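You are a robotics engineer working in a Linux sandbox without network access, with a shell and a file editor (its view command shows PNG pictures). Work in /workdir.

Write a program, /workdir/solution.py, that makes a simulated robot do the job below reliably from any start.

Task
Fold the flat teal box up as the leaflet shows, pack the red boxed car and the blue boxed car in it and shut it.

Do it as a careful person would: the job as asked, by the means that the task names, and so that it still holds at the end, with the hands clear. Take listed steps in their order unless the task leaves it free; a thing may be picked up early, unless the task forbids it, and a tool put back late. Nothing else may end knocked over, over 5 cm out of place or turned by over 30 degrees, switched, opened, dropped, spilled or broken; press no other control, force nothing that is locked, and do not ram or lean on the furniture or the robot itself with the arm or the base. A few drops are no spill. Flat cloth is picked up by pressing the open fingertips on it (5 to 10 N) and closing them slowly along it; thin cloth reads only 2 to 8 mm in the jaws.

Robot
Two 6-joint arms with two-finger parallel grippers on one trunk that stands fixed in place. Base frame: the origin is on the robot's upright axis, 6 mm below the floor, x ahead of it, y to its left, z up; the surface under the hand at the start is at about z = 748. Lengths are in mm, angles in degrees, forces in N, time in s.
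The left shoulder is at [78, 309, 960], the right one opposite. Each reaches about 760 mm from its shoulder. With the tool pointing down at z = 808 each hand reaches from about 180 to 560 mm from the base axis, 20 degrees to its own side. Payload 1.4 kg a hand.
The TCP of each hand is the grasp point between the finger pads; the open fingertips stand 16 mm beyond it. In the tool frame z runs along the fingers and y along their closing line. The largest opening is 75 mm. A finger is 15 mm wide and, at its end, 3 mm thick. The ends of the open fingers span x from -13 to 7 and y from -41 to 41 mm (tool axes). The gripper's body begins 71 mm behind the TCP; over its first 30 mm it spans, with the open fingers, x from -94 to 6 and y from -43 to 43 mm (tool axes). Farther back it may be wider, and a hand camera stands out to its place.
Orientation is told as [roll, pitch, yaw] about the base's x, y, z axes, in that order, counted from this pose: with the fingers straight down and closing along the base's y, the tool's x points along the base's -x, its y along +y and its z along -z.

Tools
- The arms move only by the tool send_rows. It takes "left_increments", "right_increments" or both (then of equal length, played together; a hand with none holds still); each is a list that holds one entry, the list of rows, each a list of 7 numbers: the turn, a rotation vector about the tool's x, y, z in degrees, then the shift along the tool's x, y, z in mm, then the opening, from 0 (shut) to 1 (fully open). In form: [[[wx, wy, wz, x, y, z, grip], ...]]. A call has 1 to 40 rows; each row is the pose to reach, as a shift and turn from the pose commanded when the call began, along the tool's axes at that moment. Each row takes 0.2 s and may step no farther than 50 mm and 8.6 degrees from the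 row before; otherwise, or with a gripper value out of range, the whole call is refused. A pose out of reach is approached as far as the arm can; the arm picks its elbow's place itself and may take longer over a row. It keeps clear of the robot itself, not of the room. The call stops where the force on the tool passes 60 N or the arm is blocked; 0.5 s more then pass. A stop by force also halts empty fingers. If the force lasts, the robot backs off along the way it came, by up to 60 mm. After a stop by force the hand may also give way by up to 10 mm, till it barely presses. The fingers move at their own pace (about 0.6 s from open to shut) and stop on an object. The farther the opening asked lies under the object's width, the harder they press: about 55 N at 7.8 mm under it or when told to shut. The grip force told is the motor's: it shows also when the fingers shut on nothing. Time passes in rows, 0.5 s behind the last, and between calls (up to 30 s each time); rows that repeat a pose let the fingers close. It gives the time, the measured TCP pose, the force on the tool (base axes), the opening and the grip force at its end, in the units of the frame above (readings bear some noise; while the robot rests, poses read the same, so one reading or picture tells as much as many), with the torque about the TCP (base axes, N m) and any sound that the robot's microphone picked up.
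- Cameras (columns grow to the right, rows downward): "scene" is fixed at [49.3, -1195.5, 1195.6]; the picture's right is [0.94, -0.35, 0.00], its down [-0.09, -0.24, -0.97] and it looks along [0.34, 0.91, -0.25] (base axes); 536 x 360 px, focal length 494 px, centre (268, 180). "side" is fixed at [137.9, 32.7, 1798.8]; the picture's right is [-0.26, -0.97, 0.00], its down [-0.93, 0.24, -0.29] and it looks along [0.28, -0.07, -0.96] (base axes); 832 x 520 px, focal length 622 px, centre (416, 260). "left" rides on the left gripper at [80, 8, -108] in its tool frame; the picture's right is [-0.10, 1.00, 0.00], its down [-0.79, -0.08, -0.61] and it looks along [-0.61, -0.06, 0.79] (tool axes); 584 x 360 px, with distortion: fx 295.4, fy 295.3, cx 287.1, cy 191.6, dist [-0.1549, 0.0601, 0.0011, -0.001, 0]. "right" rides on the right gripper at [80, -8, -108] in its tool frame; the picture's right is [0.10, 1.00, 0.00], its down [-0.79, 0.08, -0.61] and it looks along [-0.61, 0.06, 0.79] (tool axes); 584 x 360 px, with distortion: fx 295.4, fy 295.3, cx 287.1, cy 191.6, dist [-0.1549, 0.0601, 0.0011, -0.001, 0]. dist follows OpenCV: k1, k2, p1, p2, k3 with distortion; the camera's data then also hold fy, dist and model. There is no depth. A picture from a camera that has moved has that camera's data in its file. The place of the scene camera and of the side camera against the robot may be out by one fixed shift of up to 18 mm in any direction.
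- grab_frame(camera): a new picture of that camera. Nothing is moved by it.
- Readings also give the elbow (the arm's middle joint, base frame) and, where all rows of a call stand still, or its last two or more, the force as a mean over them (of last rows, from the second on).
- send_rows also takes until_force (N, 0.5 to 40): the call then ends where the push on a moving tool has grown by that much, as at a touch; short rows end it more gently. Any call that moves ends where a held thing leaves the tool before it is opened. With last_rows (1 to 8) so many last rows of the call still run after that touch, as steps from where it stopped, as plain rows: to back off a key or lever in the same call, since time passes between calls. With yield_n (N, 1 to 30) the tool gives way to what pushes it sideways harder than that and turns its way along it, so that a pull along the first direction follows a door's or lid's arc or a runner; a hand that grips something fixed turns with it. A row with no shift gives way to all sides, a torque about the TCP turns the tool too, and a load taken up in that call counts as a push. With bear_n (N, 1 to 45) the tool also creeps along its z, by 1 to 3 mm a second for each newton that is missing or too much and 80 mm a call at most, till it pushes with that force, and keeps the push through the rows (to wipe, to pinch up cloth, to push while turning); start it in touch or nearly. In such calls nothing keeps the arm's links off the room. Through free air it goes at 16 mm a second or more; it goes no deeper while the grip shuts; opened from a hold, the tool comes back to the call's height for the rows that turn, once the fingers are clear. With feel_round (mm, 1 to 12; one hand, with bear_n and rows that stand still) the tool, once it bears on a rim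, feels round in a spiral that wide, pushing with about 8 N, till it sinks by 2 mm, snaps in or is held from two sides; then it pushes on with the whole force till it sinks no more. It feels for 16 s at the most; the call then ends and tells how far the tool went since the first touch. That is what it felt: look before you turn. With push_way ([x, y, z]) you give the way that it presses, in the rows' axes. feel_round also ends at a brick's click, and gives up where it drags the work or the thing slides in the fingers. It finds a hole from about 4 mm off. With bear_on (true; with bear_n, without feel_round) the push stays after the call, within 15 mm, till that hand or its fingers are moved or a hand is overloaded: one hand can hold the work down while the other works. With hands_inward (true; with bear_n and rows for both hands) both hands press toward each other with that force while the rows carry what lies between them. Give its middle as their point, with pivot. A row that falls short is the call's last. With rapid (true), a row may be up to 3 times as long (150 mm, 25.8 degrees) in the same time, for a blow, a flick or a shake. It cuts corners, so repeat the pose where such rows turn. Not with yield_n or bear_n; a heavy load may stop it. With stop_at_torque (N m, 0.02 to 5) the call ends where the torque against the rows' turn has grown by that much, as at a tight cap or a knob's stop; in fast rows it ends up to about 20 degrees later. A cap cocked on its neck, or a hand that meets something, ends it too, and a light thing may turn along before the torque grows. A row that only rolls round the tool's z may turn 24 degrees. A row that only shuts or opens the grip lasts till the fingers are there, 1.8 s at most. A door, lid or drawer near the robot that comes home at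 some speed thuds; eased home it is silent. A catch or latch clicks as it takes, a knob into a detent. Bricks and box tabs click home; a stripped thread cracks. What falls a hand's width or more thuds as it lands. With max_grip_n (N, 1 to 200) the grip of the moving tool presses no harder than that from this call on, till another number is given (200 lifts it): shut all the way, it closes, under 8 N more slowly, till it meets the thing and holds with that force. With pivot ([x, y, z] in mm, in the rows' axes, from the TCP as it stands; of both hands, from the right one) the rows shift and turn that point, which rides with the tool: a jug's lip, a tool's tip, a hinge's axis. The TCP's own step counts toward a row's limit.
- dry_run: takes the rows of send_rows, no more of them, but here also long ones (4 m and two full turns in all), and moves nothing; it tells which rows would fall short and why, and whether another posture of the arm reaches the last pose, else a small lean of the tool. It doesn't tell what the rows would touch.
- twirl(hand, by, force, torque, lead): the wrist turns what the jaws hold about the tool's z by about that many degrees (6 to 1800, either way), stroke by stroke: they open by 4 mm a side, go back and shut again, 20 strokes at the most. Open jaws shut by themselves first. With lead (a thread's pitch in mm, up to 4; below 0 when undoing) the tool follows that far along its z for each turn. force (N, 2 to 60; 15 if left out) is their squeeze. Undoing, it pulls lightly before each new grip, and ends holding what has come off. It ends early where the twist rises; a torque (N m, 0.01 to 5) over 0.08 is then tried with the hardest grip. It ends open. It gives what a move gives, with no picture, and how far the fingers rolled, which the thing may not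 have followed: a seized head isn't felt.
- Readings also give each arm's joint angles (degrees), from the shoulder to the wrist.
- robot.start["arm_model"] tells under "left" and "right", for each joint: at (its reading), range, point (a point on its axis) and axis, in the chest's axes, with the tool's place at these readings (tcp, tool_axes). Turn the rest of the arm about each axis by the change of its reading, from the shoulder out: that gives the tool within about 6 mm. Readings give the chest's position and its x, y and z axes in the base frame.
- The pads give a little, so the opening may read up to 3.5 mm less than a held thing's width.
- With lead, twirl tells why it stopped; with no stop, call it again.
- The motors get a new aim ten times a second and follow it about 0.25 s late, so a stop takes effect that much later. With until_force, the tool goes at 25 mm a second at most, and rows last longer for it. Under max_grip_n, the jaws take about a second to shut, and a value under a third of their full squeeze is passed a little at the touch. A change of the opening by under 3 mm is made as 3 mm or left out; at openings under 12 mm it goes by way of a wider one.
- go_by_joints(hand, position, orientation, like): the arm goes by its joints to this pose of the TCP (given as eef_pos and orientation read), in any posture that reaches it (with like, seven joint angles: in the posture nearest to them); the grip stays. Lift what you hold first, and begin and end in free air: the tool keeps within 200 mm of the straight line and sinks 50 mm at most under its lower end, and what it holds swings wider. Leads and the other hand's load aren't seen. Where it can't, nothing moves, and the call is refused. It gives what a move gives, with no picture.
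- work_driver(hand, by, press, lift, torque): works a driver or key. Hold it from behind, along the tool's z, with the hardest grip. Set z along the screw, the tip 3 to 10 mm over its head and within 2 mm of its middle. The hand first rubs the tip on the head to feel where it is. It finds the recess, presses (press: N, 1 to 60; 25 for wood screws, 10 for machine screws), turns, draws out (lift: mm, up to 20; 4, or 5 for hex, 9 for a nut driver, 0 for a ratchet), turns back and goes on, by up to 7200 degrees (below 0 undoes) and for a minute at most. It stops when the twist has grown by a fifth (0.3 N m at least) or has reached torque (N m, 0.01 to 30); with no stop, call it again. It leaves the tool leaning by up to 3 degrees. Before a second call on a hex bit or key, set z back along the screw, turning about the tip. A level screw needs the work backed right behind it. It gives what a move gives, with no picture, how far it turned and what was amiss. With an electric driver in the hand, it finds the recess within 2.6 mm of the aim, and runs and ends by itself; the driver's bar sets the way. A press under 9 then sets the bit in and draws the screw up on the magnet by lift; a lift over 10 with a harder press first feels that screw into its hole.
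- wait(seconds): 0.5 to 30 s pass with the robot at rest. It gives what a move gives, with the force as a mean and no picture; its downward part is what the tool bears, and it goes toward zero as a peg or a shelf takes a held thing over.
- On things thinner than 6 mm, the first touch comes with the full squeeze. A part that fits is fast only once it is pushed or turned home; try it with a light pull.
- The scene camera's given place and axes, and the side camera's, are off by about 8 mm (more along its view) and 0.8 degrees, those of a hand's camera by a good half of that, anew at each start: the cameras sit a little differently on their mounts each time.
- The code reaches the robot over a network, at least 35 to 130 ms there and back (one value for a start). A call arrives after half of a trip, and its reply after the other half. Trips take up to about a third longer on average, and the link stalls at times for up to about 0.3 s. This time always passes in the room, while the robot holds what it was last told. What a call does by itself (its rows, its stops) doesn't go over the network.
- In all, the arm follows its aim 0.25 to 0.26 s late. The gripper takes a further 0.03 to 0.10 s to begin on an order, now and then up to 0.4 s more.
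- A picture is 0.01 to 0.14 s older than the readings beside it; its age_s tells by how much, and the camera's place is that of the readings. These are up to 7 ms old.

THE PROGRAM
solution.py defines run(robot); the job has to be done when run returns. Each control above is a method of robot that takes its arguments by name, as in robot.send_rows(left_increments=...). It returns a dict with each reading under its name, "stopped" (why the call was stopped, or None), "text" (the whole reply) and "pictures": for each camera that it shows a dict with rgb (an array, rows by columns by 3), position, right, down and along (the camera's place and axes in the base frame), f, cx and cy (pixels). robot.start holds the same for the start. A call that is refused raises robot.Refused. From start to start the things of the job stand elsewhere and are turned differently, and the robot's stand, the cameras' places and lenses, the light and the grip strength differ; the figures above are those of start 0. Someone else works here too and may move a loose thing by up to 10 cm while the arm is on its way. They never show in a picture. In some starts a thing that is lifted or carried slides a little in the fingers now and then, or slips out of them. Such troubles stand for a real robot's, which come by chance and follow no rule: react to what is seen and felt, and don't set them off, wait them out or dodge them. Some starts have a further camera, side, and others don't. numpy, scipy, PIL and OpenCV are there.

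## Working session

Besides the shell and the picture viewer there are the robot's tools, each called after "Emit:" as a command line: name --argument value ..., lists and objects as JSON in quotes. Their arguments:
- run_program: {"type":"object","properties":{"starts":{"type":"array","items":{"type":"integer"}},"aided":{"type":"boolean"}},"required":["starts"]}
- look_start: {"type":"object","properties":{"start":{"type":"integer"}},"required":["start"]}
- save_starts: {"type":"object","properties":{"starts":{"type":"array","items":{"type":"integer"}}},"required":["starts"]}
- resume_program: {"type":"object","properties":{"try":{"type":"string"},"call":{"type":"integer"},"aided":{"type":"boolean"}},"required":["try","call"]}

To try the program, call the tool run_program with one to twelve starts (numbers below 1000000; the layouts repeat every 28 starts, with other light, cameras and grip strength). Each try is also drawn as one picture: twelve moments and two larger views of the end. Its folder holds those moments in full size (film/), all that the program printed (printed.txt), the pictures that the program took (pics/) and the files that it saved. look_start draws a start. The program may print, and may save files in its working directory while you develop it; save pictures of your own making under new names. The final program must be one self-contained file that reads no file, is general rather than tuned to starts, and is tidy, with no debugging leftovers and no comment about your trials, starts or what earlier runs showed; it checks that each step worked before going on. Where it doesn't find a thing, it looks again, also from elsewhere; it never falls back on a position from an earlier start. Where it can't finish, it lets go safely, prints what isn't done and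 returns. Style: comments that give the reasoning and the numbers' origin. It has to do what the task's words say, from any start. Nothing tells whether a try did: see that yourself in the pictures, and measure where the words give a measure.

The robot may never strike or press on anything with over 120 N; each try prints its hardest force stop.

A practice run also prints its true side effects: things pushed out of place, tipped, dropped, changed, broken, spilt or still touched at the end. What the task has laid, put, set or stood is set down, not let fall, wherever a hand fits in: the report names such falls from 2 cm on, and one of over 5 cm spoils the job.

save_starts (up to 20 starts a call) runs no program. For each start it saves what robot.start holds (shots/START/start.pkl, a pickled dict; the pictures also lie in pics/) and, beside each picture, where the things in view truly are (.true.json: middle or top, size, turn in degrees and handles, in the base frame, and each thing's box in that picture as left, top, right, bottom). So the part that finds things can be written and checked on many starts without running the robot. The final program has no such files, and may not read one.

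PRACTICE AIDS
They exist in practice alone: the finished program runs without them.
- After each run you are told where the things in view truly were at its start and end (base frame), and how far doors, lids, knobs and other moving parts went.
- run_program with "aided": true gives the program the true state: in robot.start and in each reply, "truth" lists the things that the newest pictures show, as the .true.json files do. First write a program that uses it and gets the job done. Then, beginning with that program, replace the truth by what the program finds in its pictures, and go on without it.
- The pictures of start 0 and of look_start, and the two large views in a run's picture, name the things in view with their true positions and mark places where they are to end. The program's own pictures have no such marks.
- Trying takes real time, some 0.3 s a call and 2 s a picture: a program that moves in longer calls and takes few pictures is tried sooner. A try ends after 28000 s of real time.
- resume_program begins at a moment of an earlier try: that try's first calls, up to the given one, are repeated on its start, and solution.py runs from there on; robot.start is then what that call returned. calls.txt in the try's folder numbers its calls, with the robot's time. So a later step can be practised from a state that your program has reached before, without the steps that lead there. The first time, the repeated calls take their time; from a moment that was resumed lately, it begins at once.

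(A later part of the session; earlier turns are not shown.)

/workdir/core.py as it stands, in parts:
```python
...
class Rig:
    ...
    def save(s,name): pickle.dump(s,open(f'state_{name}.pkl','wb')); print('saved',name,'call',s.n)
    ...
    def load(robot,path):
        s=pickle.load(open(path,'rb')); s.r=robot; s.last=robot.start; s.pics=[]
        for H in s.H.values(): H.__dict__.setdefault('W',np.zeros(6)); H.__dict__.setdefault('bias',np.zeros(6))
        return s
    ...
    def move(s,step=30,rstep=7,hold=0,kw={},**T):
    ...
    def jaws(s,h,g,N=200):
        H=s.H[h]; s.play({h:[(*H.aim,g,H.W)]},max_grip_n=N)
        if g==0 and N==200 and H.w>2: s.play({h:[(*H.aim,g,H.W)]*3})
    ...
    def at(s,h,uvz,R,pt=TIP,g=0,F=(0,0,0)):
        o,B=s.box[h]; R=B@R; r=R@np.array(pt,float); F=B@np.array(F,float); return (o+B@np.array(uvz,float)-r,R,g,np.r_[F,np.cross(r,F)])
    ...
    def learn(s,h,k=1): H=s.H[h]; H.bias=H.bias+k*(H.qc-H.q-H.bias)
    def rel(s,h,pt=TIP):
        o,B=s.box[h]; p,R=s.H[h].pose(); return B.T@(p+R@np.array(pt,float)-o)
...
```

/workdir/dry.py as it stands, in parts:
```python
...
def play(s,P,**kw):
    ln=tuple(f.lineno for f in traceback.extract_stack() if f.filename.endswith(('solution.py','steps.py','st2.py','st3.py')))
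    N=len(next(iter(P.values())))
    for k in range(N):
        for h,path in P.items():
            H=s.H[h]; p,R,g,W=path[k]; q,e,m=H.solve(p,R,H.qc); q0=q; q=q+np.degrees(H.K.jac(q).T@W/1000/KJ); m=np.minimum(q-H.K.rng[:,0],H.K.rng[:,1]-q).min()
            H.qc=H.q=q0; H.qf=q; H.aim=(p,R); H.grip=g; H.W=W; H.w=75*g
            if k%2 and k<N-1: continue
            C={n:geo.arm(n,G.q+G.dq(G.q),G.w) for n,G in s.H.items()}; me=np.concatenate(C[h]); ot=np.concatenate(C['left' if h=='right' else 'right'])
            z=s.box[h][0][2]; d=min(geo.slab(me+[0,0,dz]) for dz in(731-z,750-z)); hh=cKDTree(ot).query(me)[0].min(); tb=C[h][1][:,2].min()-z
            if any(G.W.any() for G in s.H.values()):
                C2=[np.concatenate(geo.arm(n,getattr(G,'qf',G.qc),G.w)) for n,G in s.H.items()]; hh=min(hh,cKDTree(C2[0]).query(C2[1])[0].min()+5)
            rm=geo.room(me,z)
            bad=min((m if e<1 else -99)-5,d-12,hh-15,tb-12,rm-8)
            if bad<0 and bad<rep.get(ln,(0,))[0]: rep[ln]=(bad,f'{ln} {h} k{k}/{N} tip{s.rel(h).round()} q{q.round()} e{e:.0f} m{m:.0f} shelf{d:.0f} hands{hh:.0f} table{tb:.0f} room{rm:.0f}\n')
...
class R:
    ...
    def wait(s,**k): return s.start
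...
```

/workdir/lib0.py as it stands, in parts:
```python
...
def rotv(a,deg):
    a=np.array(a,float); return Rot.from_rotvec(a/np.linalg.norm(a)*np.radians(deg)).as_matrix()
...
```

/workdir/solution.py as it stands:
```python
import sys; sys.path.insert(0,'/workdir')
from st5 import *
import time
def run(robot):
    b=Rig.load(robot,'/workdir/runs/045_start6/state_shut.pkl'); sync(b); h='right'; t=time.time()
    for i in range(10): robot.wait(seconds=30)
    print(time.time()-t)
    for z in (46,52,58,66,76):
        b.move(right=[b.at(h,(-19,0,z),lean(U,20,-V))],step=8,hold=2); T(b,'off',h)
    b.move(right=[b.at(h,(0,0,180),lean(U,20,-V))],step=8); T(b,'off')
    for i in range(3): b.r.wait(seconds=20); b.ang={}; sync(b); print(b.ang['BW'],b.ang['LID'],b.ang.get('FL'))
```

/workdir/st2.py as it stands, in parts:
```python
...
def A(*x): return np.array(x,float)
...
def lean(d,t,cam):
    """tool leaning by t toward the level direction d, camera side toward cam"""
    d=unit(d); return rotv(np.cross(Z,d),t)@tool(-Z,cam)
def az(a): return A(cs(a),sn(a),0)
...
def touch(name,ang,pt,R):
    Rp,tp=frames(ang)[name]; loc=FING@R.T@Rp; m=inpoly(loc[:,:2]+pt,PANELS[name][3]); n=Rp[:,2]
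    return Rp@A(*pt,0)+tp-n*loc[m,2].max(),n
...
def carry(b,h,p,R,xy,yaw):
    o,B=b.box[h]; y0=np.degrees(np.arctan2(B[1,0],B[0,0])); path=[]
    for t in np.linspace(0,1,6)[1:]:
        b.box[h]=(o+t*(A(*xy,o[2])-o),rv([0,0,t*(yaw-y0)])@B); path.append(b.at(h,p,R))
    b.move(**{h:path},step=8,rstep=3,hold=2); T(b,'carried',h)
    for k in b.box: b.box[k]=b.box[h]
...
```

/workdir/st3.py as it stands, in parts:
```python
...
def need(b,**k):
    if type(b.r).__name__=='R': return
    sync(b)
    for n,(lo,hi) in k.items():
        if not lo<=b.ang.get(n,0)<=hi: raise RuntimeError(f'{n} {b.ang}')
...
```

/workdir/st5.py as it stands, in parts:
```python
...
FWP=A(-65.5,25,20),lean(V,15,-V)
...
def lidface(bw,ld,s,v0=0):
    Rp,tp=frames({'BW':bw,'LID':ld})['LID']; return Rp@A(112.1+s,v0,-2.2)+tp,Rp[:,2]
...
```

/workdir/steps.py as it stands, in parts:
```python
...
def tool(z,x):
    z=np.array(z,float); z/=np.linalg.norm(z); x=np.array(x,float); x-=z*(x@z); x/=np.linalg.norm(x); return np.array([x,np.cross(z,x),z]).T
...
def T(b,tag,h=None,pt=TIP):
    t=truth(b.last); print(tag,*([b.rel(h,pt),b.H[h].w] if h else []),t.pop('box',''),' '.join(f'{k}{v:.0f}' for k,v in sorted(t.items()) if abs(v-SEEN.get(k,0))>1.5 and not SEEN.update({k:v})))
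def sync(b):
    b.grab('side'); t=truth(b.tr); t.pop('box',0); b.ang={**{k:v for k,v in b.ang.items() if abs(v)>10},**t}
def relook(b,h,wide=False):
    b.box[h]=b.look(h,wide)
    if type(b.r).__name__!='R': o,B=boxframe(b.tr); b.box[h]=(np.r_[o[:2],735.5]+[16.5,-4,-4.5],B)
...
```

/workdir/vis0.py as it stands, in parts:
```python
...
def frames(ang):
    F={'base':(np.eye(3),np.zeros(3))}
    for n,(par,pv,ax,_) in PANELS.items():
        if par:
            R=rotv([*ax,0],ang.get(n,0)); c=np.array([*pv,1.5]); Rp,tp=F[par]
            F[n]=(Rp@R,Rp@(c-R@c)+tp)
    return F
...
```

```bash
cd /workdir && cat tips.py geo.py mont.py lg.py; ls runs/044_start6 runs/045_start6 runs/046_start6; cat runs/044_start6/printed.txt runs/045_start6/printed.txt runs/046_start6/printed.txt
```

```text
from vis0 import *
from scipy.optimize import least_squares
np.set_printoptions(precision=2,suppress=True,linewidth=170)
def mount(h):
    s=1 if h=='left' else -1
    return Rot.from_euler('xyz',[-37.76,0,90+5.59*s],degrees=True).as_matrix(),np.array([80,8.*s,-108])
def finger_pts(s,par,w=75):
    xf,xb,t0,t1,xb1,t2,xb2,x2=par
    return np.array([(x,s*(w/2+y),z) for z,x0,x1,t in((16,xb,xf,t0),(0,xb1,xf+(x2-xf)*.5,t1),(-12,xb2,x2,t2)) for x in(x0,x1) for y in(0,t)],float)
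PAR=[4,-3,2.2,5,-20,8.5,-32,5]
def sil(c,Rm,pm,s,par):
    uv=proj(c,Rm,pm,finger_pts(s,par)); hull=cv2.convexHull(uv.astype(np.float32))[:,0].astype(float); return uv,hull
def find_tip(G,c,h,s):
    Rm,pm=mount(h); uv,hull=sil(c,Rm,pm,s,PAR); apex=uv[2:4].mean(0)
    k=4; m=np.zeros((34*k,44*k),np.uint8); o=np.floor(apex)-[22,10]
    cv2.fillConvexPoly(m,((hull-o)*k*16-8).round().astype(np.int32),1,shift=4)
    T=-cv2.resize(m.astype(np.float32),(44,34),interpolation=cv2.INTER_AREA)
    r=28; x0,y0=o.astype(int); S=cv2.matchTemplate(G[y0-r:y0+34+r,x0-r:x0+44+r],T,cv2.TM_CCOEFF_NORMED)
    S=cv2.resize(S,None,fx=8,fy=8,interpolation=cv2.INTER_CUBIC); _,v,_,l=cv2.minMaxLoc(S)
    d=(np.array(l)+.5)/8-.5-r
    return apex+d,v,hull+d
if __name__=='__main__':
  out={'left':[],'right':[]}; ims=[]
  for s in range(28):
    d=pickle.load(open(f'shots/{s}/start.pkl','rb'))
    for h in out:
        c=d['pictures'][h]; G=np.minimum(c['rgb'].max(2),130).astype(np.float32)
        t=[find_tip(G,c,h,sg) for sg in(-1,1)]
        if min(x[1] for x in t)>.75:
            Rm,pm=mount(h); P=np.array([finger_pts(sg,PAR)[2:4].mean(0) for sg in(-1,1)])
            r=least_squares(lambda x:np.r_[(proj(c,Rm@Rot.from_rotvec(x[3:],degrees=True).as_matrix(),pm+x[:3],P)-[t[0][0],t[1][0]]).ravel()/.3,x[:3]/4,x[3:]/.4],np.zeros(6))
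            out[h].append(r.x)
  for h in out: a=np.array(out[h]); print(h,len(a),a.mean(0),a.std(0))
  for s in (6,20):
    st,P=pickle.load(open(f'runs/007_start{s}/pics.pkl','rb'))
    for h in('right','left'):
        C=[c for hh,c,l,_ in P if hh==h and l[h+'_grip_width']>74]; c=C[0]
        m=np.percentile(np.array([c['rgb'] for c in C]),70,axis=0).astype(np.uint8); G=np.minimum(m.max(2),130).astype(np.float32)
        t=[find_tip(G,c,h,sg) for sg in(-1,1)]; Rm,pm=mount(h); Pp=np.array([finger_pts(sg,PAR)[2:4].mean(0) for sg in(-1,1)])
        r=least_squares(lambda x:np.r_[(proj(c,Rm@Rot.from_rotvec(x[3:],degrees=True).as_matrix(),pm+x[:3],Pp)-[t[0][0],t[1][0]]).ravel()/.3,x[:3]/4,x[3:]/.4],np.zeros(6))
        print(s,h,t[0][1],t[1][1],'in cam axes',Rm.T@r.x[:3],r.x[3:])
        for a,_,hull in t:
            x0,y0=(a-[22,10]).astype(int); im=cv2.resize(m[y0:y0+44,x0:x0+44,::-1],None,fx=8,fy=8,interpolation=cv2.INTER_CUBIC)
            cv2.polylines(im,[((hull-[x0,y0])*8).astype(np.int32)],True,(0,0,255)); ims.append(im)
  cv2.imwrite('v/a.png',np.vstack([np.hstack(ims[:4]),np.hstack(ims[4:])]))
from core import *
from scipy.spatial import cKDTree
ST=pickle.load(open('/workdir/shots/6/start.pkl','rb')); KK={h:Kin(ST,h) for h in('left','right')}
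def tool(z,x):
    z=np.array(z,float); z/=np.linalg.norm(z); x=np.array(x,float); x-=z*(x@z); x/=np.linalg.norm(x); return np.array([x,np.cross(z,x),z]).T
def grid(*r,s=6): return np.stack(np.meshgrid(*[np.linspace(a,b,max(2,int((b-a)/s)+1)) for a,b in r]),-1).reshape(-1,3)
def cloud(h,w):
    sg=1 if h=='left' else -1; F=[]
    for z in np.arange(16,-62,-4.):
        x0=np.interp(-z,[-16,0,20,35,52],[-5,-20,-40,-55,-94]); t=np.interp(-z,[-16,0,20,40,55],[2.2,5,11,19,27])
        for x in np.linspace(x0,6,max(2,int((6-x0)/6))):
            for s in(-1,1): F+=[(x,s*(w/2+.5),z),(x,s*min(w/2+.5+t,max(45,w/2+8)),z)]
    body=grid((-94,6),(-45,45),(-85,-62),s=10)
    cyl=[(-44.5+29*np.cos(a),29*np.sin(a),z) for a in np.linspace(0,6.28,16) for z in range(-200,-84,10)]
    cam=np.r_[grid((73,103),(8*sg-12,8*sg+12),(-135,-105),s=10),np.linspace((-15,0,-150),(80,8*sg,-130),12)]
    return np.array(F),np.r_[body,cyl,cam]
SPH=np.array([v for v in grid((-1,1),(-1,1),(-1,1),s=1) if v.any()]); SPH/=np.linalg.norm(SPH,axis=1)[:,None]
def arm(h,q,w):
    p,R,P,A=KK[h].fk(q,True); f,b=cloud(h,w)
    return f@R.T+p,np.concatenate([b@R.T+p]+[c+SPH*r for c,r in[(P[4],36),(P[4]+A[4]*32*np.sign(A[4]@(P[4]-P[3])),33),(P[3],40)]+[(P[3]+(P[2]-P[3])*t,32) for t in(.2,.4,.6,.8,1)]])
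def slab(P):
    d=np.c_[P[:,0]-168,np.abs(P[:,1])-440,np.abs(P[:,2]-876)-17]; return (np.linalg.norm(np.maximum(d,0),axis=1)+np.minimum(d.max(1),0)).min()
def ik(h,p,R,q0=None):
    best=None
    for q in ([q0] if q0 is not None else [])+[np.array([np.degrees(np.arctan2(p[1]-KK[h].pt[0][1],p[0]-60)),30,90,40,90,r]) for r in(-70,70)]:
        q,e,m=KK[h].ik(p,R,q); q[5]=(q[5]+180)%360-180; m=np.minimum(q-KK[h].rng[:,0],KK[h].rng[:,1]-q).min()
        if e>1: m=-99
        if best is None or m>best[1]: best=(q,m)
        if m>0: break
    return best
def chk(h,c,yaw,tip,R,w=0,zt=738,q0=None):
    B=rv([0,0,yaw]); Rw=B@R; p=np.array([*c,zt])+B@np.array(tip,float)-Rw@TIP
    q,m=ik(h,p,Rw,q0)
    return q,m,slab(np.concatenate(arm(h,q,w)))
def room(P,z):
    """clearance to the zones where other things stand in some layout"""
    def d(*a): a=np.array(a); return (np.linalg.norm(np.maximum(a,0),axis=0)+np.minimum(a.max(0),0)).min()
    x,y,h=P[:,0],P[:,1],P[:,2]-z
    return min(d(315-x,328-y,h-173),d(445+.6*h-x,300-abs(y),h-265),d(265-y,h-28),d(y+225,h-28),d(608+.55*h-x,h-265))
import sys,cv2,numpy as np
# mont.py out scale cols files...
out,sc,cols=sys.argv[1],float(sys.argv[2]),int(sys.argv[3])
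ims=[]
for f in sys.argv[4:]:
    crop=None
    if ':' in f: f,c=f.split(':'); crop=list(map(int,c.split(',')))
    im=cv2.imread(f)
    if crop: im=im[crop[1]:crop[3],crop[0]:crop[2]]
    im=cv2.resize(im,None,fx=sc,fy=sc,interpolation=cv2.INTER_CUBIC if sc>1 else cv2.INTER_AREA)
    cv2.putText(im,f.split('/')[-1][:-4],(3,14),0,0.5,(0,0,255),1); ims.append(im)
H=max(i.shape[0] for i in ims);W=max(i.shape[1] for i in ims)
ims=[cv2.copyMakeBorder(i,0,H-i.shape[0],0,W-i.shape[1],0) for i in ims]
while len(ims)%cols: ims.append(ims[0]*0)
cv2.imwrite(out,np.vstack([np.hstack(ims[i:i+cols]) for i in range(0,len(ims),cols)]))
import pickle,sys
from core import *
f=open(sys.argv[1]+'/log.pkl','rb'); L=[]
while 1:
    try: L.append(pickle.load(f))
    except EOFError: break
b=pickle.load(open(sys.argv[2],'rb')); h=sys.argv[3]; H=b.H[h]
for d in L[int(sys.argv[4]):int(sys.argv[5])]:
    qc,q,F,tq,w,t=d[h]; H.q=q; H.qc=qc; print(t,b.rel(h),w,b.force(h),F,q,qc-q)
runs/044_start6:
calls.txt
film
film.png
log.pkl
looks.pkl
pics
printed.txt
solution.py
state_cars.pkl
state_shut.pkl

runs/045_start6:
calls.txt
film
film.png
log.pkl
pics
printed.txt
solution.py
state_shut.pkl

runs/046_start6:
calls.txt
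film
film.png
log.pkl
pics
printed.txt
solution.py
up [ 52.8  -0.5 118.7] 0.0 [296.0, 81.0, 738.0, -59.0, 1] BW91 FL90 FW89 IW90 LBE90 LID12 LS89 LW101 RBE90 RFE90 RW92 WT90
rest [296.0, 81.0, 738.0, -59.0, 1] BW47 LBE86 LID1 RS89
resync left 0.7999999999999545 [-0.2 -0.1  0.2 -0.1  0.1 -0. ] None
resync right 0.8000000000000682 [ 0.1 -0.1  0.  -0.   0.1  0.1] None
set [ 8.1 31.9 11.6] 33.7 [305.0, 84.0, 737.0, -62.0, 0] BW44 RBE88 WT89
set [  5.7 -30.2  12.7] 32.8 [305.0, 84.0, 737.0, -62.0, 0] 
saved cars call 452
65 0 [138.    0.  140.3] [132.   -1.9 138.1] 0.0 [306.0, 82.0, 737.0, -63.0, 0] BW64 LFE90
91 10 [ 52.    0.  148.2] [ 49.4  -0.1 148.1] 0.0 [306.0, 82.0, 738.0, -63.0, 1] BW91 LID11
91 30 [ 21.1   0.  130.3] [ 19.7   0.3 133.4] 0.0 [306.0, 82.0, 737.0, -63.0, 0] LID31
91 50 [ -0.7   0.  105.2] [ -2.9   1.5 108.9] 0.0 [306.0, 82.0, 737.0, -63.0, 0] LID51
91 65 [-12.3   0.   84.4] [-14.9   1.9  87.3] 0.0 [306.0, 82.0, 737.0, -63.0, 0] LID66
91 75 [-16.    0.   69.3] [-18.4   2.2  74.7] 0.0 [306.0, 82.0, 737.0, -63.0, 0] LID73
91 83 [-18.7   0.   57.3] [-18.8   2.   74.5] 0.0 [306.0, 82.0, 737.0, -63.0, 0] 
91 92 [-19.6   0.   43.5] [-18.7   1.9  73.7] 0.0 [306.0, 82.0, 737.0, -63.0, 0] 
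pressed [-18.    2.   72.4] 0.0 [306.0, 82.0, 737.0, -63.0, 0] 
saved shut call 469
off [306.0, 82.0, 737.0, -63.0, 0] BW82 LID58
{'LID': 57.7, 'FL': 89.5, 'WT': 88.9, 'FW': 89.3, 'RW': 92.0, 'IW': 90.1, 'LFE': 89.5, 'LW': 100.9, 'RFE': 89.5, 'BW': 81.9, 'RBE': 88.8, 'RS': 89.0}
eased [-14.7   1.5  78.1] 0.0 [306.0, 82.0, 737.0, -63.0, 0] BW88 FL89 FW89 IW90 LBE89 LID74 LS89 LW101 RBE89 RFE90 RS89 RW92 WT89
poked [-56.1  36.5  56. ] 0.0 [306.0, 82.0, 737.0, -63.0, 0] FL100
88 78 [-13.8   0.   69.3] [-14.1   1.7  70.8] 0.0 [306.0, 82.0, 737.0, -63.0, 0] FL98 LID78
90 85 [-18.1   0.   55.8] [-16.7   1.   57.3] 0.0 [306.0, 82.0, 737.0, -63.0, 0] FL95 LID88
pressed [-19.    1.1  44.8] 0.0 [306.0, 82.0, 737.0, -63.0, 0] BW91 LBE94 LID92 RBE94
pressed [-18.3   1.4  43.9] 0.0 [306.0, 82.0, 737.0, -63.0, 0] 
pressed [-17.8   1.4  42.9] 0.0 [306.0, 82.0, 737.0, -63.0, 0] 
saved shut call 478
off [306.0, 82.0, 737.0, -63.0, 0] BW75 LBE88 LID61 RBE88
{'FL': 94.6, 'LID': 60.9, 'WT': 88.9, 'FW': 89.3, 'IW': 90.1, 'RW': 92.0, 'LW': 100.8, 'RFE': 89.5, 'LS': 89.6, 'RS': 89.6, 'BW': 74.6, 'RBE': 88.4}
388.9735610485077
off [-19.5   0.9  44.8] 0.0 [306.0, 82.0, 737.0, -63.0, 0] BW91 FL105 FW89 IW90 LID93 LS90 RFE90 RS90 RW90 WT89
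off [-19.7   1.   47.1] 0.0 [306.0, 82.0, 737.0, -63.0, 0] FL95
off [-19.4   1.   53. ] 0.0 [306.0, 82.0, 737.0, -63.0, 0] LID88
off [-19.   -0.2  61. ] 0.0 [306.0, 82.0, 737.0, -63.0, 0] BW89 LID84
off [-18.3  -1.2  69.4] 0.0 [306.0, 82.0, 737.0, -63.0, 0] BW87 LID81
off [306.0, 82.0, 737.0, -63.0, 0] BW52 LID56
51.9 56.1 94.5
51.9 56.1 94.5
51.9 56.1 94.5
```

```bash
cd /workdir && ls v pics | head -60; ls runs/045_start6/film; cat runs/045_start6/solution.py; cat runs/044_start6/solution.py; cat runs/042_start6/solution.py; cat runs/040_start6/solution.py; cat runs/038_start6/solution.py; cat runs/037_start6/solution.py; cat runs/035_start6/solution.py
```

```text
pics:

v:
a.png
scene0.png
scene1.png
scene2.png
scene3.png
side0.png
side1.png
side2.png
side3.png
00_845s.png
01_845s.png
02_893s.png
03_893s.png
04_893s.png
05_893s.png
06_940s.png
07_940s.png
08_940s.png
09_940s.png
10_989s.png
11_989s.png
import sys; sys.path.insert(0,'/workdir')
from st5 import *
def run(robot):
    b=Rig.load(robot,'/workdir/runs/044_start6/state_shut.pkl'); sync(b); h='right'; Rs=lean(az(150),24,-V)
    b.move(right=lidpose(b,91,66,88,28,1.3),step=8,hold=1); T(b,'eased',h)
    b.move(left=[b.at('left',(-85,35,56),Rs),b.at('left',(-60,35,54),Rs,F=U)],step=8,hold=1); T(b,'poked','left')
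    for a,ld,s,l in ((88,78,88,28),(90,85,88,28)):
        b.move(right=lidpose(b,a,ld,s,l,2),step=8,hold=1); T(b,f'{a} {ld} {lidface(a,ld,s)[0]}',h)
    b.move(left=b.at('left',(-100,35,80),Rs))
    for F in (3,8,15): b.move(right=lidpose(b,91,92,88,20,F),hold=1); T(b,'pressed',h)
    b.save('shut')
    b.move(right=[lidpose(b,91,92,88,20,0),b.at(h,(0,0,140),lean(U,20,-V))],step=8); T(b,'off')
    b.r.wait(seconds=10); b.ang={}; sync(b); print(b.ang)
import sys; sys.path.insert(0,'/workdir')
from st5 import *
def run(robot):
    b=Rig.load(robot,'/workdir/runs/042_start6/state_up.pkl'); sync(b); dry=type(robot).__name__=='R'
    b.move(right=lidpose(b,92,14,75,18,1.5),step=5,hold=1); T(b,'up','right'); robot.wait(seconds=30); b.n+=1
    b.move(right=[lidpose(b,a,0,s,l,0) for a,s,l in((80,85,28),(60,105,38),(42,125,38),(42,150,20))],step=15); T(b,'rest')
    dropfront(b); resync(b,'left'); resync(b,'right')
    c,y,_=truecar(b,'left',0) if not dry else (A(-20,230,0),60,0); packcar(b,'left',c,y,31)
    Rs=lean(az(150),20,-V); b.move(left=b.at('left',(-150,30,90),Rs,g=1))
    b.move(right=[b.at('right',(280,-90,130),lean(U,10,-V))])
    c,y,_=truecar(b,'right',1) if not dry else (A(340,-195,0),-10,0); b.move(right=b.at('right',(*c[:2],100),tool(-Z,az(-60)),g=1))
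    packcar(b,'right',c,y,-31,); b.move(right=b.at('right',(6,-31,190),tool(-Z,az(-20)),g=1)); b.move(right=b.at('right',(200,-31,190),tool(-Z,-V),g=1));  b.save('cars'); sync(b)
    if dry: b.ang['BW']=45
    shut(b)
import sys; sys.path.insert(0,'/workdir')
from st5 import *
def run(robot):
    b=Rig.load(robot,'/workdir/runs/041_start6/state_be.pkl'); sync(b); relook(b,'left'); relook(b,'right')
    hold(b,"right",(210,-15),lean(az(-25),24,-V),F=12)
    backear(b,'left',-1,(130,145),150); backear(b,'left',1,(270,215),150);  unhold(b); b.save('be')
    b.move(left=b.at('left',(-20,0,100),lean(V,5,az(200)),g=1))
    pinchfront(b); lidup(b)
import sys; sys.path.insert(0,'/workdir')
from st5 import *
def run(robot):
    b=Rig.load(robot,'/workdir/runs/038_start6/state_p2.pkl'); sync(b)
    crease(b,'right','RW',(190,-71.8),-V,35,U,172,87)
    crease(b,'right','LW',(190,71.8),V,35,U,172,87,dwell=20)
    crease(b,'right','FL',(240.5,0),U,36,-V,172,87)
    b.save('w')
import sys; sys.path.insert(0,'/workdir')
from st5 import *
def run(robot):
    b=Rig.load(robot,'/workdir/runs/037_start6/state_f3.pkl'); sync(b)
    b.move(right=b.at('right',(40,-150,130),lean(az(-60),20,az(230))))
    p,R=A(-62,28,20),lean(V,15,-V); b.jaws('left',0,45); carry(b,'left',p,R,(325,100),-74)
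    b.jaws('left',.3); b.move(left=[b.at('left',p+Z*60,R,g=.3),b.at('left',(-150,0,130),R,g=1)]); b.save('p2')
    crease(b,'right',(190,-71.8),-V,35,U,31,170,dwell=0)
    crease(b,'right',(240.5,0),U,36,-V,30,170,dwell=0)
    crease(b,'right',(190,71.8),V,35,U,31,170,dwell=25)
    b.save('w')
import sys; sys.path.insert(0,'/workdir')
from st4 import *
def run(robot):
    b=Rig.load(robot,'/workdir/runs/035_start6/state_f2.pkl'); sync(b); v0=25
    h='left'; R=lambda l:rv([0,-l,0])@lean(V,np.interp(l,[20,36],[15,8]),-V); side=1 if R(0)[0,1]>0 else -1
    def P(z,g,F=0,l=0): return b.at(h,(-62,v0+3,z),R(l),TIP,g,-F*Z)
    def S(t): T(b,t,'right'); print('   ',b.L.w)
    b.move(left=P(20,0,0),hold=5,kw=dict(max_grip_n=45)); b.move(left=P(20,0,5))
    p,Rw=wallpose(-1,92,35,10); b.move(right=b.at('right',p,Rw)); b.jaws('right',.3); b.move(right=b.at('right',p+Z*60,Rw,g=.3)); S('let go'); b.jaws('right',0)
    Rp=lean(az(-25),23,-U)
    b.move(right=[b.at('right',(-61,-58,75),Rp)],hold=1); b.move(right=[b.at('right',(-61,-58,48),Rp)],step=6); S('on')
    for F in (8,16,24): b.move(right=[b.at('right',(-61,-58,46),Rp,F=-Z*F)],step=6,hold=1); S(F)
    for N in (20,12,8,5):
        b.move(left=P(20,0,5),hold=3,kw=dict(max_grip_n=N)); S(f'pinch {N}')
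    b.jaws(h,.3); S('open'); b.move(right=[b.at('right',(-61,-58,48),Rp),b.at('right',(-61,-58,80),Rp)]); S('off')
    b.save('f3')
import sys; sys.path.insert(0,'/workdir')
from st4 import *
def run(robot):
    b=Rig.load(robot,'/workdir/runs/021_start6/state_sides.pkl'); sync(b); dry=type(robot).__name__=='R'
    overbend2(b,1)
    if dry: b.ang.update(LS=92,LFE=-40,LBE=-40)
    ear(b,-1,-1,145); need(b,RFE=(60,100))
    b.move(left=b.at('left',(-40,130,110),lean(V,20,az(120))))
    p,R=pinch(b,'right',-1,35,10); carry(b,'right',p,R,(388,36),-54)
    b.move(right=[b.at('right',*wallpose(-1,a,35,10),F=(0,0,-8)) for a in np.linspace(b.ang['RS'],82,3)],rstep=4,hold=2); b.save('p1')
    ear2(b,1,-1,140); b.save('ears')
    roll(b); roll3(b)
```

View /workdir/runs/045_start6/film.png

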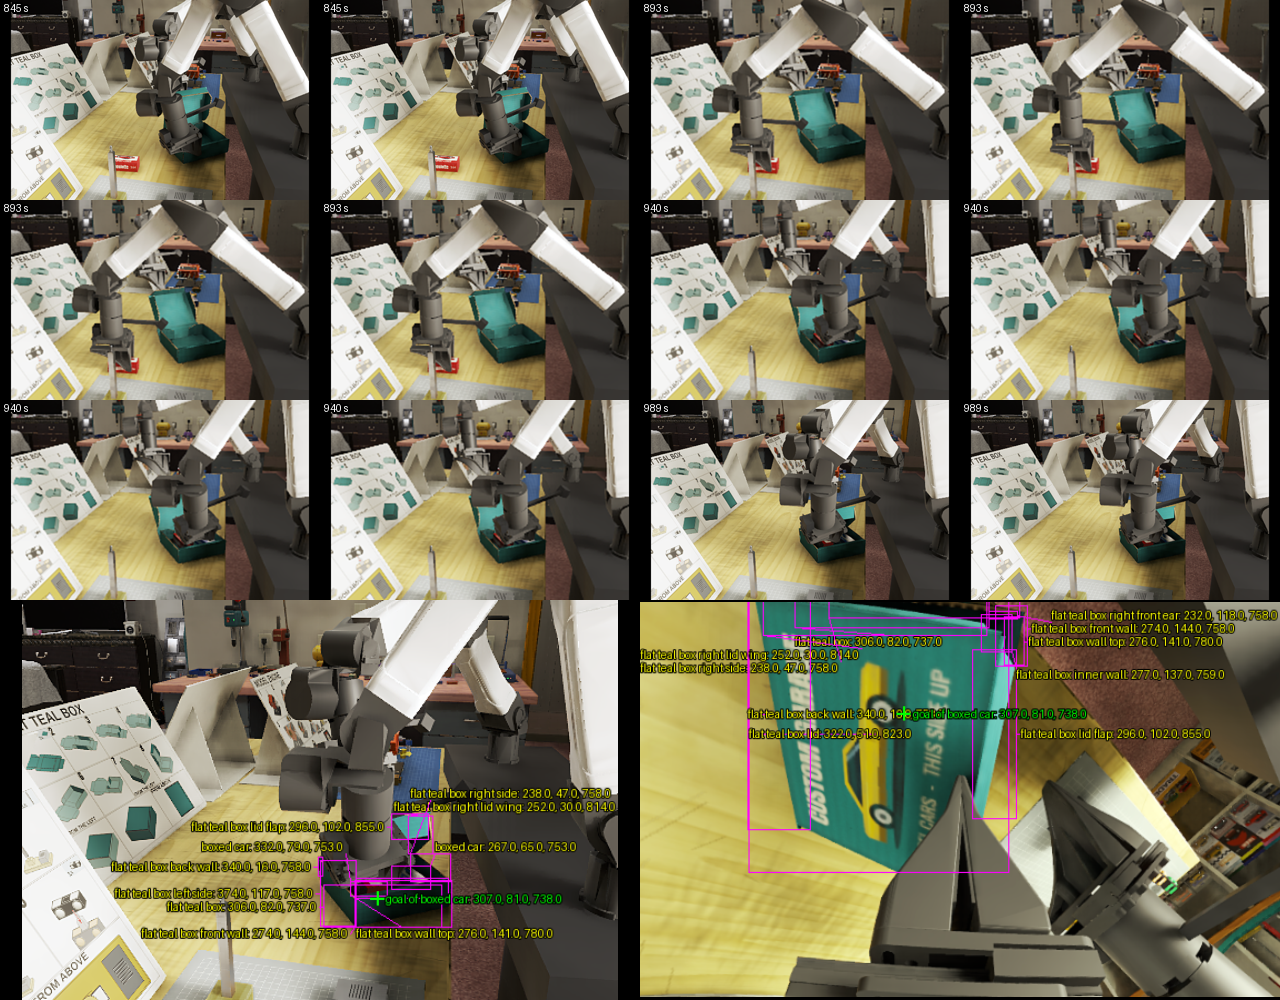

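```bash
cd /workdir && cat > st6.py <<'EOF'
from st5 import *
def backear2(b,sv,peak=168,l=22):
    h='right'; w='LS' if sv>0 else 'RS'; nm=w[0]+'BE'; ph=b.ang[w]
    R=lambda a:lean(az(sv*np.interp(a,[0,160],[25,-25])),l,az(np.interp(a,[0,160],(200,185) if sv>0 else (175,200)))); pt=(65.6+38,sv*(76.5+20))
    def P(a,f=0,off=0):
        p,m=touch(nm,{w:ph,nm:a},pt,R(a)); return p-m*off,m*f
    a0=b.ang.get(nm,0); p0=P(a0,off=8)[0]
    b.move(**{h:b.at(h,p0+Z*60,R(a0),g=1)},hold=2); b.learn(h,.7); relook(b,h); b.jaws(h,0)
    b.move(**{h:b.at(h,p0,R(a0))},step=12)
    for a1 in (90,peak):
        b.move(**{h:[b.at(h,P(a)[0],R(a),F=P(a,.6+max(a,0)/170)[1]) for a in np.linspace(a0,a1,int(abs(a1-a0)/8)+2)[1:]]},hold=1); a0=a1
        T(b,f'ear {a1} {P(a1)[0]}',h)
    b.r.wait(seconds=8); b.n+=1; s=.58*(peak-14)+5
    b.move(**{h:[b.at(h,P(a)[0],R(a)) for a in np.linspace(peak,s-22,10)[1:]]},hold=1)
    b.move(**{h:b.at(h,P(s-22)[0]+Z*60,R(s-22))},step=15); T(b,'free'); need(b,**{nm:(82,110)})
def crease2(b,h,nm,c,n,L,cam,peak,want,N=8,Fd=26,dwell=0):
    H=b.H[h]; c=A(*c,0); R0_=tool(-Z,cam); ax=np.cross(n,Z); side=-np.sign(R0_[:,1]@n); a0=-3.7; d=33
    def P(al,w,z=3,F=0,g=None): return b.at(h,c-n*d+Z*z,rotv(ax,al)@R0_,(0,side*(w/2+1),16),(w if g is None else max(g,0))/75,(0,0,-F))
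    S=lambda t:T(b,t,h,(0,side*H.w/2,16))
    for i in range(5):
        b.move(**{h:[P(a0,75,70)]},hold=2,kw=dict(max_grip_n=200)); b.learn(h,.7); relook(b,h,i==0); phi0=b.ang.get(nm,0)
        if type(b.r).__name__=='R': phi0=[0,22,55,90][i]
        if phi0>want: return
        d=min(L+7,68-L*cs(phi0)); hh=L*sn(phi0); amax=22 if phi0<12 else 31 if phi0<45 else 26
        def geo(al):
            dl=np.degrees(np.arcsin(min(.97,(hh+d*sn(al+2.7))/L))); return d*cs(al)+L*cs(dl)+1.5*sn(dl),dl
        w0=geo(a0)[0]; wo=min(75,w0+12)
        b.move(**{h:[P(a0,wo,16)]},step=15,hold=1); b.learn(h,.7); b.move(**{h:[P(a0,wo),P(a0,wo,3,Fd)]},step=6,kw=dict(max_grip_n=N))
        b.move(**{h:[P(a0,w,3,Fd) for w in np.linspace(wo,w0,4)[1:]]+[P(a0,w0,3,Fd,w0-10)]},hold=2)
        b.move(**{h:[P(a,geo(a)[0]-3,3,Fd,geo(a)[0]-12) for a in np.linspace(a0,amax,int((amax-a0)/3)+1)[1:]]},hold=1); S('top')
        w1=H.w
        if geo(amax)[1]>55:
            we=d*sn(180-peak)/sn(180-peak+amax) if peak>150 else d*cs(amax)+L*cs(peak-amax)+1.5
            if we<28: b.move(**{h:[P(amax,w,3,Fd,w-4) for w in np.linspace(w1,28,int(abs(w1-28)/4)+2)[1:]]},hold=1); w1=28
            if we<w1: b.move(**{h:[P(amax,w,3,Fd,w-5) for w in np.linspace(w1,we,int(abs(w1-we)/4)+2)[1:]]},hold=2,kw=dict(max_grip_n=18)); S('over'); w1=H.w
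            if dwell: b.r.wait(seconds=dwell); b.n+=1
        w2=min(75,max(58,w1+12))
        b.move(**{h:[P(amax,w,3,Fd*f) for w,f in zip(np.linspace(w1,w2,9)[1:],np.linspace(1,0,8))]+[P(amax-8,w2,25)]},step=15,kw=dict(max_grip_n=200)); S('open')
def shut2(b):
    h='right'; Rs=lean(az(150),24,-V); bw=b.ang['BW']; f0=b.ang['FL']; w=56
    side=1 if lean(U,20,-V)[0,1]<0 else -1; pt=(0,side*(w/2+1),16); rear=(0,-side*w/2,16)
    def LP(bw,ld,s,l,f=0,Fx=0):
        t,n=lidface(bw,ld,s); return b.at(h,t,lean(U,l,-V),pt,w/75,n*f*110/s-U*Fx)
    def flap(ld,ph,r=19):
        Rp,tp=frames({'BW':90,'LID':ld,'FL':ph})['FL']; return Rp@A(240.5+r,0,-2.2)+tp
    def FP(ld,ph,F): return b.at('left',flap(ld,ph),Rs,F=F*A(sn(ld),0,-cs(ld)))
    b.move(left=b.at('left',(-100,0,80),Rs,g=1),right=[b.at(h,(280,-30,170),lean(U,15,-V),g=1)],hold=2); b.learn('left',.7); b.learn(h,.7); relook(b,'left'); relook(b,h); b.jaws('left',0)
    b.move(left=[b.at('left',(-85,0,25),Rs),b.at('left',(-73,0,25),Rs)],step=10)
    b.move(right=[LP(bw-6,0,150,30),LP(bw-5,0,115,40)],step=15)
    for a,ld,s,l in ((65,0,112,34),(91,8,100,25),(91,20,70,28),(91,38,52,30),(91,55,50,32),(90,68,50,32)):
        b.move(right=LP(a,ld,s,l,1.1),step=8,hold=1); T(b,f'{a} {ld} {lidface(a,ld,s)[0]}',h,pt)
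    b.move(left=[b.at('left',(-100,0,40),Rs),b.at('left',(-100,0,105),Rs),FP(68,f0-25,0)],step=15,hold=1); b.learn('left',.7); b.save('half')
    S=lambda t:(T(b,t,'left'),print('   rear',b.rel(h,rear)))
    F=5
    for ld,ph,k in((68,f0,0),(68,f0+15,1),(68,108,1),(68,108,1),(73,106,1),(79,103,1)):
        b.move(left=FP(ld,ph,F*k),right=LP(90,ld,50,32,1.1-.6*k,F*k*.9),step=4,hold=2); S(f'{ld} {ph:.0f} {F:.1f} {flap(ld,ph)}')
        if ph>100: F=np.clip(F+.2*((b.rel(h,rear)[0]-70.7)-(b.rel('left')[0]-flap(ld,ph)[0])),2,10)
    b.move(left=b.at('left',flap(79,103)-8*U,Rs),right=LP(90,81,50,32,1.6),step=4,hold=1); S('eased'); b.move(left=b.at('left',(-100,0,70),Rs))
    for f in (2,4,6): b.move(right=LP(90,91,48,28,f),step=4,hold=1); T(b,'pressed',h,pt)
    b.save('shut')
    b.move(right=[LP(90,91,46,28),LP(90,40,46,28),b.at(h,(120,0,150),lean(U,20,-V),g=1)],step=8); T(b,'off')
    for i in range(2): b.r.wait(seconds=20); b.ang={}; sync(b); print(b.ang)
EOF
cat > solution.py <<'EOF'
import sys; sys.path.insert(0,'/workdir')
from st6 import *
def run(robot):
    b=Rig.load(robot,'/workdir/runs/037_start6/state_f3.pkl'); sync(b); dry=type(robot).__name__=='R'
    if dry: b.ang.update(LS=89,RS=89)
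    p,R=FWP; b.move(left=b.at('left',p,R,g=.3),hold=1); b.jaws('left',0,45); b.move(left=b.at('left',p,R,F=-6*Z),hold=1)
    backear2(b,-1); backear2(b,1); b.save('be')
    b.move(right=b.at('right',(130,-100,130),lean(U,10,az(240)),g=1)); b.move(left=b.at('left',p,R))
    carry(b,'left',p,R,(325,100),-74)
    crease2(b,'right','RW',(190,-71.8),-V,35,U,172,88,dwell=10)
    crease2(b,'right','LW',(190,71.8),V,35,U,172,88,dwell=10); b.save('w')
    crease2(b,'right','FL',(240.5,0),U,36,-V,125,58); b.save('fl')
EOF
sed -i "s/'st2.py','st3.py'/'st2.py','st3.py','st5.py','st6.py'/" dry.py; python dry.py
```

```text
(6,) left k0/4 tip[-63.  27.  20.] q[20. 51. 88. 54. 78. 49.] e0 m34 shelf148 hands11 table72 room76
(7, 8) right k2/8 tip[81. 13. 77.] q[ 25.  88.  -2. 106.  72.  64.] e20 m-18 shelf137 hands83 table119 room104
(7, 9) right k0/6 tip[69.  7. 55.] q[ 27.  91.  -2. 104.  73.  60.] e107 m-16 shelf129 hands67 table98 room100
(7, 11) right k0/17 tip[78.  7. 15.] q[ 26.  95.  -2. 101.  74.  59.] e93 m-13 shelf122 hands74 table58 room70
(7, 14) right k8/10 tip[82. 34. 21.] q[25. 92.  4. 94. 70. 64.] e9 m-6 shelf131 hands75 table61 room62
(7, 15) right k0/5 tip[82. 33. 33.] q[25. 91.  4. 95. 70. 64.] e10 m-7 shelf134 hands84 table73 room70
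(8,) right k0/7 tip[89. 17. 88.] q[ 25.  85.   3. 102.  72.  57.] e4 m-14 shelf144 hands94 table131 room108
(10, 21) right k4/5 tip[190. -77.  68.] q[ 48. 123. -92. 148.  92. -59.] e0 m-94 shelf33 hands143 table51 room84
(10, 28) right k2/14 tip[190. -77.   1.] q[ 48. 137. -95. 138.  92. -59.] e0 m-97 shelf21 hands134 table2 room38
(10, 29) right k0/6 tip[190. -76.   1.] q[ 48. 143. -92. 139.  82. -60.] e0 m-94 shelf22 hands126 table3 room38
(10, 30) right k0/9 tip[190. -72.   3.] q[ 47. 141. -88. 137.  82. -61.] e0 m-90 shelf30 hands119 table10 room42
(10, 38) right k16/17 tip[190. -71.  33.] q[ 43. 124. -72. 144.  84. -65.] e0 m-74 shelf46 hands125 table50 room70
(10, 34) right k0/3 tip[190. -45.  10.] q[ 39. 124. -46. 119.  78. -73.] e0 m-48 shelf57 hands103 table61 room79
(10, 35) right k0/7 tip[190. -42.   9.] q[ 39. 124. -45. 118.  78. -73.] e0 m-47 shelf58 hands102 table59 room80
(11, 21) right k0/7 tip[190. -39.  67.] q[ 44. 120. -81. 142.  91. -63.] e0 m-83 shelf41 hands125 table64 room85
(11, 28) right k2/14 tip[190.  68.   1.] q[ 37. 113. -40. 114.  89. -70.] e0 m-42 shelf71 hands86 table76 room95
(11, 29) right k2/6 tip[190.  63.   1.] q[ 38. 121. -40. 104.  85. -70.] e0 m-42 shelf69 hands87 table76 room91
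(11, 30) right k10/12 tip[190.  55.  14.] q[ 44. 147. -88. 117.  94. -64.] e0 m-90 shelf33 hands117 table-5 room21
(11, 38) right k0/17 tip[190.  41.   6.] q[ 45. 150. -91. 119.  93. -63.] e0 m-93 shelf29 hands117 table-14 room16
(11, 34) right k0/2 tip[190.  49.  11.] q[ 44. 148. -89. 118.  93. -63.] e0 m-91 shelf32 hands117 table-9 room19
(11, 35) right k6/8 tip[190.  40.   6.] q[ 45. 150. -91. 119.  93. -63.] e0 m-93 shelf28 hands117 table-14 room16
(12, 21) right k4/5 tip[247.  -0.  68.] q[ 24. 114. -64. 132.  86.   7.] e0 m-66 shelf99 hands216 table89 room60
(12, 28) right k2/14 tip[247.  -0.   1.] q[ 24. 125. -67. 124.  86.   7.] e0 m-69 shelf82 hands218 table44 room24
(12, 29) right k0/6 tip[246.  -0.   1.] q[ 24. 131. -65. 117.  94.   7.] e0 m-67 shelf82 hands217 table44 room25
(12, 30) right k0/9 tip[242.  -0.   3.] q[ 26. 131. -64. 117.  96.   9.] e0 m-66 shelf79 hands201 table47 room29
(12, 38) right k16/17 tip[240.  -0.  33.] q[ 33. 118. -60. 128. 103.  16.] e0 m-62 shelf74 hands152 table72 room62
(12, 35) right k0/3 tip[214.   0.  11.] q[ 40. 125. -47. 111. 108.  29.] e0 m-49 shelf55 hands85 table61 room82
dry done
```

```bash
cd /workdir && cat > solution.py <<'EOF'
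import sys; sys.path.insert(0,'/workdir')
from st6 import *
def run(robot):
    b=Rig.load(robot,'/workdir/runs/037_start6/state_f3.pkl'); sync(b); dry=type(robot).__name__=='R'
    if dry: b.ang.update(LS=89,RS=89,LBE=-35)
    b.move(right=b.at('right',(130,-130,130),lean(U,10,az(240)),g=1))
    p,R=FWP; b.move(left=b.at('left',p,R,g=.3),hold=1); b.jaws('left',0,45)
    carry(b,'left',p,R,(305,70),-68); b.move(left=b.at('left',p,R,F=-6*Z),hold=1); b.save('p2')
    backear2(b,-1); backear2(b,1); b.save('be')
    b.move(right=b.at('right',(170,-30,110),lean(U,10,az(270)),g=1))
    crease2(b,'right','RW',(190,-71.8),-V,35,U,172,88,dwell=10)
    crease2(b,'right','LW',(190,71.8),V,35,U,172,88,dwell=10); b.save('w')
    crease2(b,'right','FL',(240.5,0),U,36,-V,125,58); b.save('fl')
EOF
python dry.py
```

```text
(9, 8) right k6/8 tip[ 87. 111.  81.] q[30. 79. 18. 92. 69. 76.] e2 m-4 shelf148 hands61 table117 room118
(9, 9) right k0/6 tip[ 87. 112.  71.] q[30. 82. 14. 94. 69. 76.] e1 m-6 shelf141 hands62 table108 room111
dry done
```

```bash
cd /workdir && sed -i 's/az(sv\*np.interp(a,\[0,160\],\[25,-25\]))/az(np.interp(a,[0,160],[-5,-25] if sv>0 else [-25,15]))/; s/p0+Z\*60,R(a0),g=1/p0+Z*50,R(a0),g=1/' st6.py && python dry.py
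```

```text
dry done
```

Emit:
resume_program --try "037_start6" --call 244 --aided true

```text
start 6: the program ran to its end; ended at 834 s after 139 calls; force stops 0; side effects: car box front is still touched; car box inner is still touched; picture: runs/047_start6/film.png
truly, at the start (base frame, mm): flat teal box middle [438.0, -33.0, 737.0], turned -83.0 degrees; boxed car middle [379.0, 178.0, 750.0], turned -63.0 degrees; flat teal box inside top [440.0, -33.0, 738.0], turned -83.0 degrees; boxed car middle [303.0, -311.0, 751.0], turned -69.0 degrees; carburetor middle [279.0, -494.0, 747.0], turned -96.0 degrees; block battery middle [338.0, 425.0, 745.0], turned -96.0 degrees; knurled top nut middle [337.0, 501.0, 746.0], turned 174.0 degrees; battery cover middle [329.0, 346.0, 747.0], turned -96.0 degrees; crank pulley middle [293.0, -415.0, 744.0], turned -96.0 degrees; square mast middle [473.0, 370.0, 815.0], turned -96.0 degrees; white lamp pod middle [344.0, 591.0, 747.0], turned -96.0 degrees; finned valve cover middle [388.0, -506.0, 745.0], turned -96.0 degrees; intake manifold middle [402.0, -427.0, 746.0], turned -96.0 degrees; start tree base middle [487.0, 539.0, 754.0], turned -96.0 degrees; model engine leaflet middle [551.0, -656.0, 868.0], turned -96.0 degrees
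truly, at the end (base frame, mm): flat teal box middle [296.0, 75.0, 737.0], turned -158.0 degrees; boxed car middle [487.0, 216.0, 750.0], turned 0.0 degrees; flat teal box inside top [296.0, 74.0, 739.0], turned -158.0 degrees; boxed car middle [303.0, -311.0, 751.0], turned -69.0 degrees; flat teal box left front ear middle [317.0, 155.0, 758.0], turned to 89.5 degrees (shut 90.0, open 0.0); flat teal box front wall middle [270.0, 139.0, 758.0], turned to 89.4 degrees (shut 90.0, open 0.0); flat teal box inner wall middle [272.0, 133.0, 758.0], turned to 90.1 degrees (shut 90.0, open 0.0); flat teal box wall top middle [271.0, 137.0, 780.0], turned to 90.5 degrees (shut 90.0, open 0.0); flat teal box lid flap middle [392.0, -163.0, 737.0], turned to 0.1 degrees (shut 90.0, open 0.0); flat teal box lid middle [362.0, -88.0, 737.0], turned to 1.1 degrees (shut 90.0, open 0.0); flat teal box left side middle [367.0, 104.0, 759.0], turned to 89.4 degrees (shut 90.0, open 0.0); flat teal box right lid wing middle [299.0, -116.0, 752.0], turned to 103.1 degrees (shut 90.0, open 0.0); flat teal box left lid wing middle [426.0, -65.0, 752.0], turned to 103.2 degrees (shut 90.0, open 0.0); flat teal box right side middle [225.0, 46.0, 759.0], turned to 89.1 degrees (shut 90.0, open 0.0); flat teal box left back ear middle [367.0, 39.0, 759.0], turned to 102.3 degrees (shut 90.0, open 0.0); flat teal box right back ear middle [269.0, -1.0, 759.0], turned to 102.4 degrees (shut 90.0, open 0.0)
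truly, parts that move: flat teal box right front ear turns from 90 (shut) to 0 (open) degrees: -0 at the start, -0 to 151.1 on the way, 89.5 at the end; flat teal box right side turns from 90 (shut) to 0 (open) degrees: 0 at the start, 0 to 127.6 on the way, 89.1 at the end; flat teal box inner wall turns from 90 (shut) to 0 (open) degrees: 0 at the start, 0 to 109.5 on the way, 90.1 at the end; flat teal box left front ear turns from 90 (shut) to 0 (open) degrees: -0 at the start, -65.2 to 145.3 on the way, 89.5 at the end; flat teal box wall top turns from 90 (shut) to 0 (open) degrees: -0 at the start, -0 to 90.9 on the way, 90.5 at the end; flat teal box front wall turns from 90 (shut) to 0 (open) degrees: -0 at the start, -0 to 90.6 on the way, 89.4 at the end; flat teal box left side turns from 90 (shut) to 0 (open) degrees: 0 at the start, 0 to 157.8 on the way, 89.4 at the end; flat teal box back wall turns from 90 (shut) to 0 (open) degrees: -0 at the start, -0.9 to 3 on the way, -0.2 at the end
 ] [ 72.1 -37.5  24.1] 0.0 [296.0, 77.0, 737.0, -67.0, 0] RBE88
ear 168 [ 29.7 -62.9  21.7] [ 31.1 -65.5  21.8] 0.0 [296.0, 77.0, 737.0, -67.0, 0] RBE172
free [296.0, 77.0, 737.0, -67.0, 0] RBE103
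ear 90 [72.5 38.7 21.8] [73.6 36.5 18.6] 0.0 [296.0, 77.0, 737.0, -67.0, 0] LBE87
ear 168 [29.3 64.8 21.6] [31.2 71.2 24.5] 0.0 [296.0, 77.0, 737.0, -67.0, 0] LBE172
free [297.0, 77.0, 737.0, -67.0, 0] LBE102
saved be call 270
top [187.8 -47.    4.6] 50.0 [296.0, 77.0, 737.0, -67.0, 0] 
open [188.5 -35.3  26.6] 63.2 [296.0, 77.0, 737.0, -67.0, 0] 
top [189.6 -49.9   4.5] 50.9 [296.0, 77.0, 737.0, -67.0, 0] 
open [189.2 -35.2  28.6] 63.9 [296.0, 77.0, 737.0, -67.0, 0] 
top [189.9 -47.    4.3] 56.9 [296.0, 76.0, 737.0, -67.0, 0] RW44
open [189.6 -38.1  25.8] 68.2 [296.0, 76.0, 737.0, -67.0, 0] RW18
top [187.8 -45.7   4. ] 46.3 [296.0, 76.0, 737.0, -68.0, 0] RW80
over [188.9 -70.9   4.3] 30.4 [296.0, 77.0, 737.0, -67.0, 0] RW59
open [191.6 -36.3  23.7] 56.2 [296.0, 77.0, 737.0, -67.0, 0] RW42
top [187.1 -37.1   3.9] 34.0 [296.0, 76.0, 737.0, -67.0, 0] RW115
over [186.8 -37.2   3.8] 4.7 [296.0, 76.0, 737.0, -67.0, 0] RW172
open [190.9 -31.2  24. ] 58.0 [296.0, 76.0, 737.0, -67.0, 0] RW103
top [191.6  38.7   0.1] 49.7 [297.0, 76.0, 737.0, -67.0, 0] LW7
open [192.7  39.9  23.7] 60.5 [297.0, 76.0, 737.0, -67.0, 0] 
top [191.9  39.7  -0.3] 55.6 [297.0, 76.0, 737.0, -67.0, 0] LW44
open [189.1  40.8  21.5] 66.2 [297.0, 76.0, 737.0, -67.0, 0] LW18
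top [192.8  36.1  -2.5] 45.4 [298.0, 76.0, 737.0, -67.0, 0] LW80
over [192.3  60.8   6.9] 23.6 [295.0, 77.0, 737.0, -68.0, 0] LW64
open [191.3  33.6  18.4] 59.2 [293.0, 78.0, 737.0, -69.0, 0] LW42
top [195.6  25.3  -2.3] 34.7 [294.0, 78.0, 737.0, -69.0, 0] LW119
over [196.   25.   -2.6] 6.1 [294.0, 78.0, 737.0, -69.0, 0] LW172
open [192.2  24.9  17.6] 57.8 [294.0, 78.0, 737.0, -69.0, 0] LW103
saved w call 348
top [210.2  -0.2   4.2] 51.3 [294.0, 77.0, 737.0, -68.0, 0] 
open [214.1  -2.2  20.3] 61.9 [294.0, 77.0, 737.0, -68.0, 0] 
top [209.8   0.    4.2] 51.1 [295.0, 77.0, 737.0, -68.0, 0] 
open [212.1  -0.8  21.5] 63.2 [295.0, 77.0, 737.0, -68.0, 0] 
top [208.8  -1.1   4.3] 51.3 [295.0, 76.0, 737.0, -68.0, 0] 
open [212.3  -0.9  21.6] 61.9 [295.0, 76.0, 737.0, -68.0, 0] 
top [210.8   0.2   4. ] 50.9 [295.0, 76.0, 737.0, -68.0, 0] 
open [211.9  -2.2  19.7] 61.4 [295.0, 76.0, 737.0, -68.0, 0] 
top [210.1   0.1   4.2] 51.1 [296.0, 75.0, 737.0, -68.0, 0] 
open [211.3  -3.7  19.9] 61.6 [296.0, 75.0, 737.0, -68.0, 0] 
saved fl call 383
```

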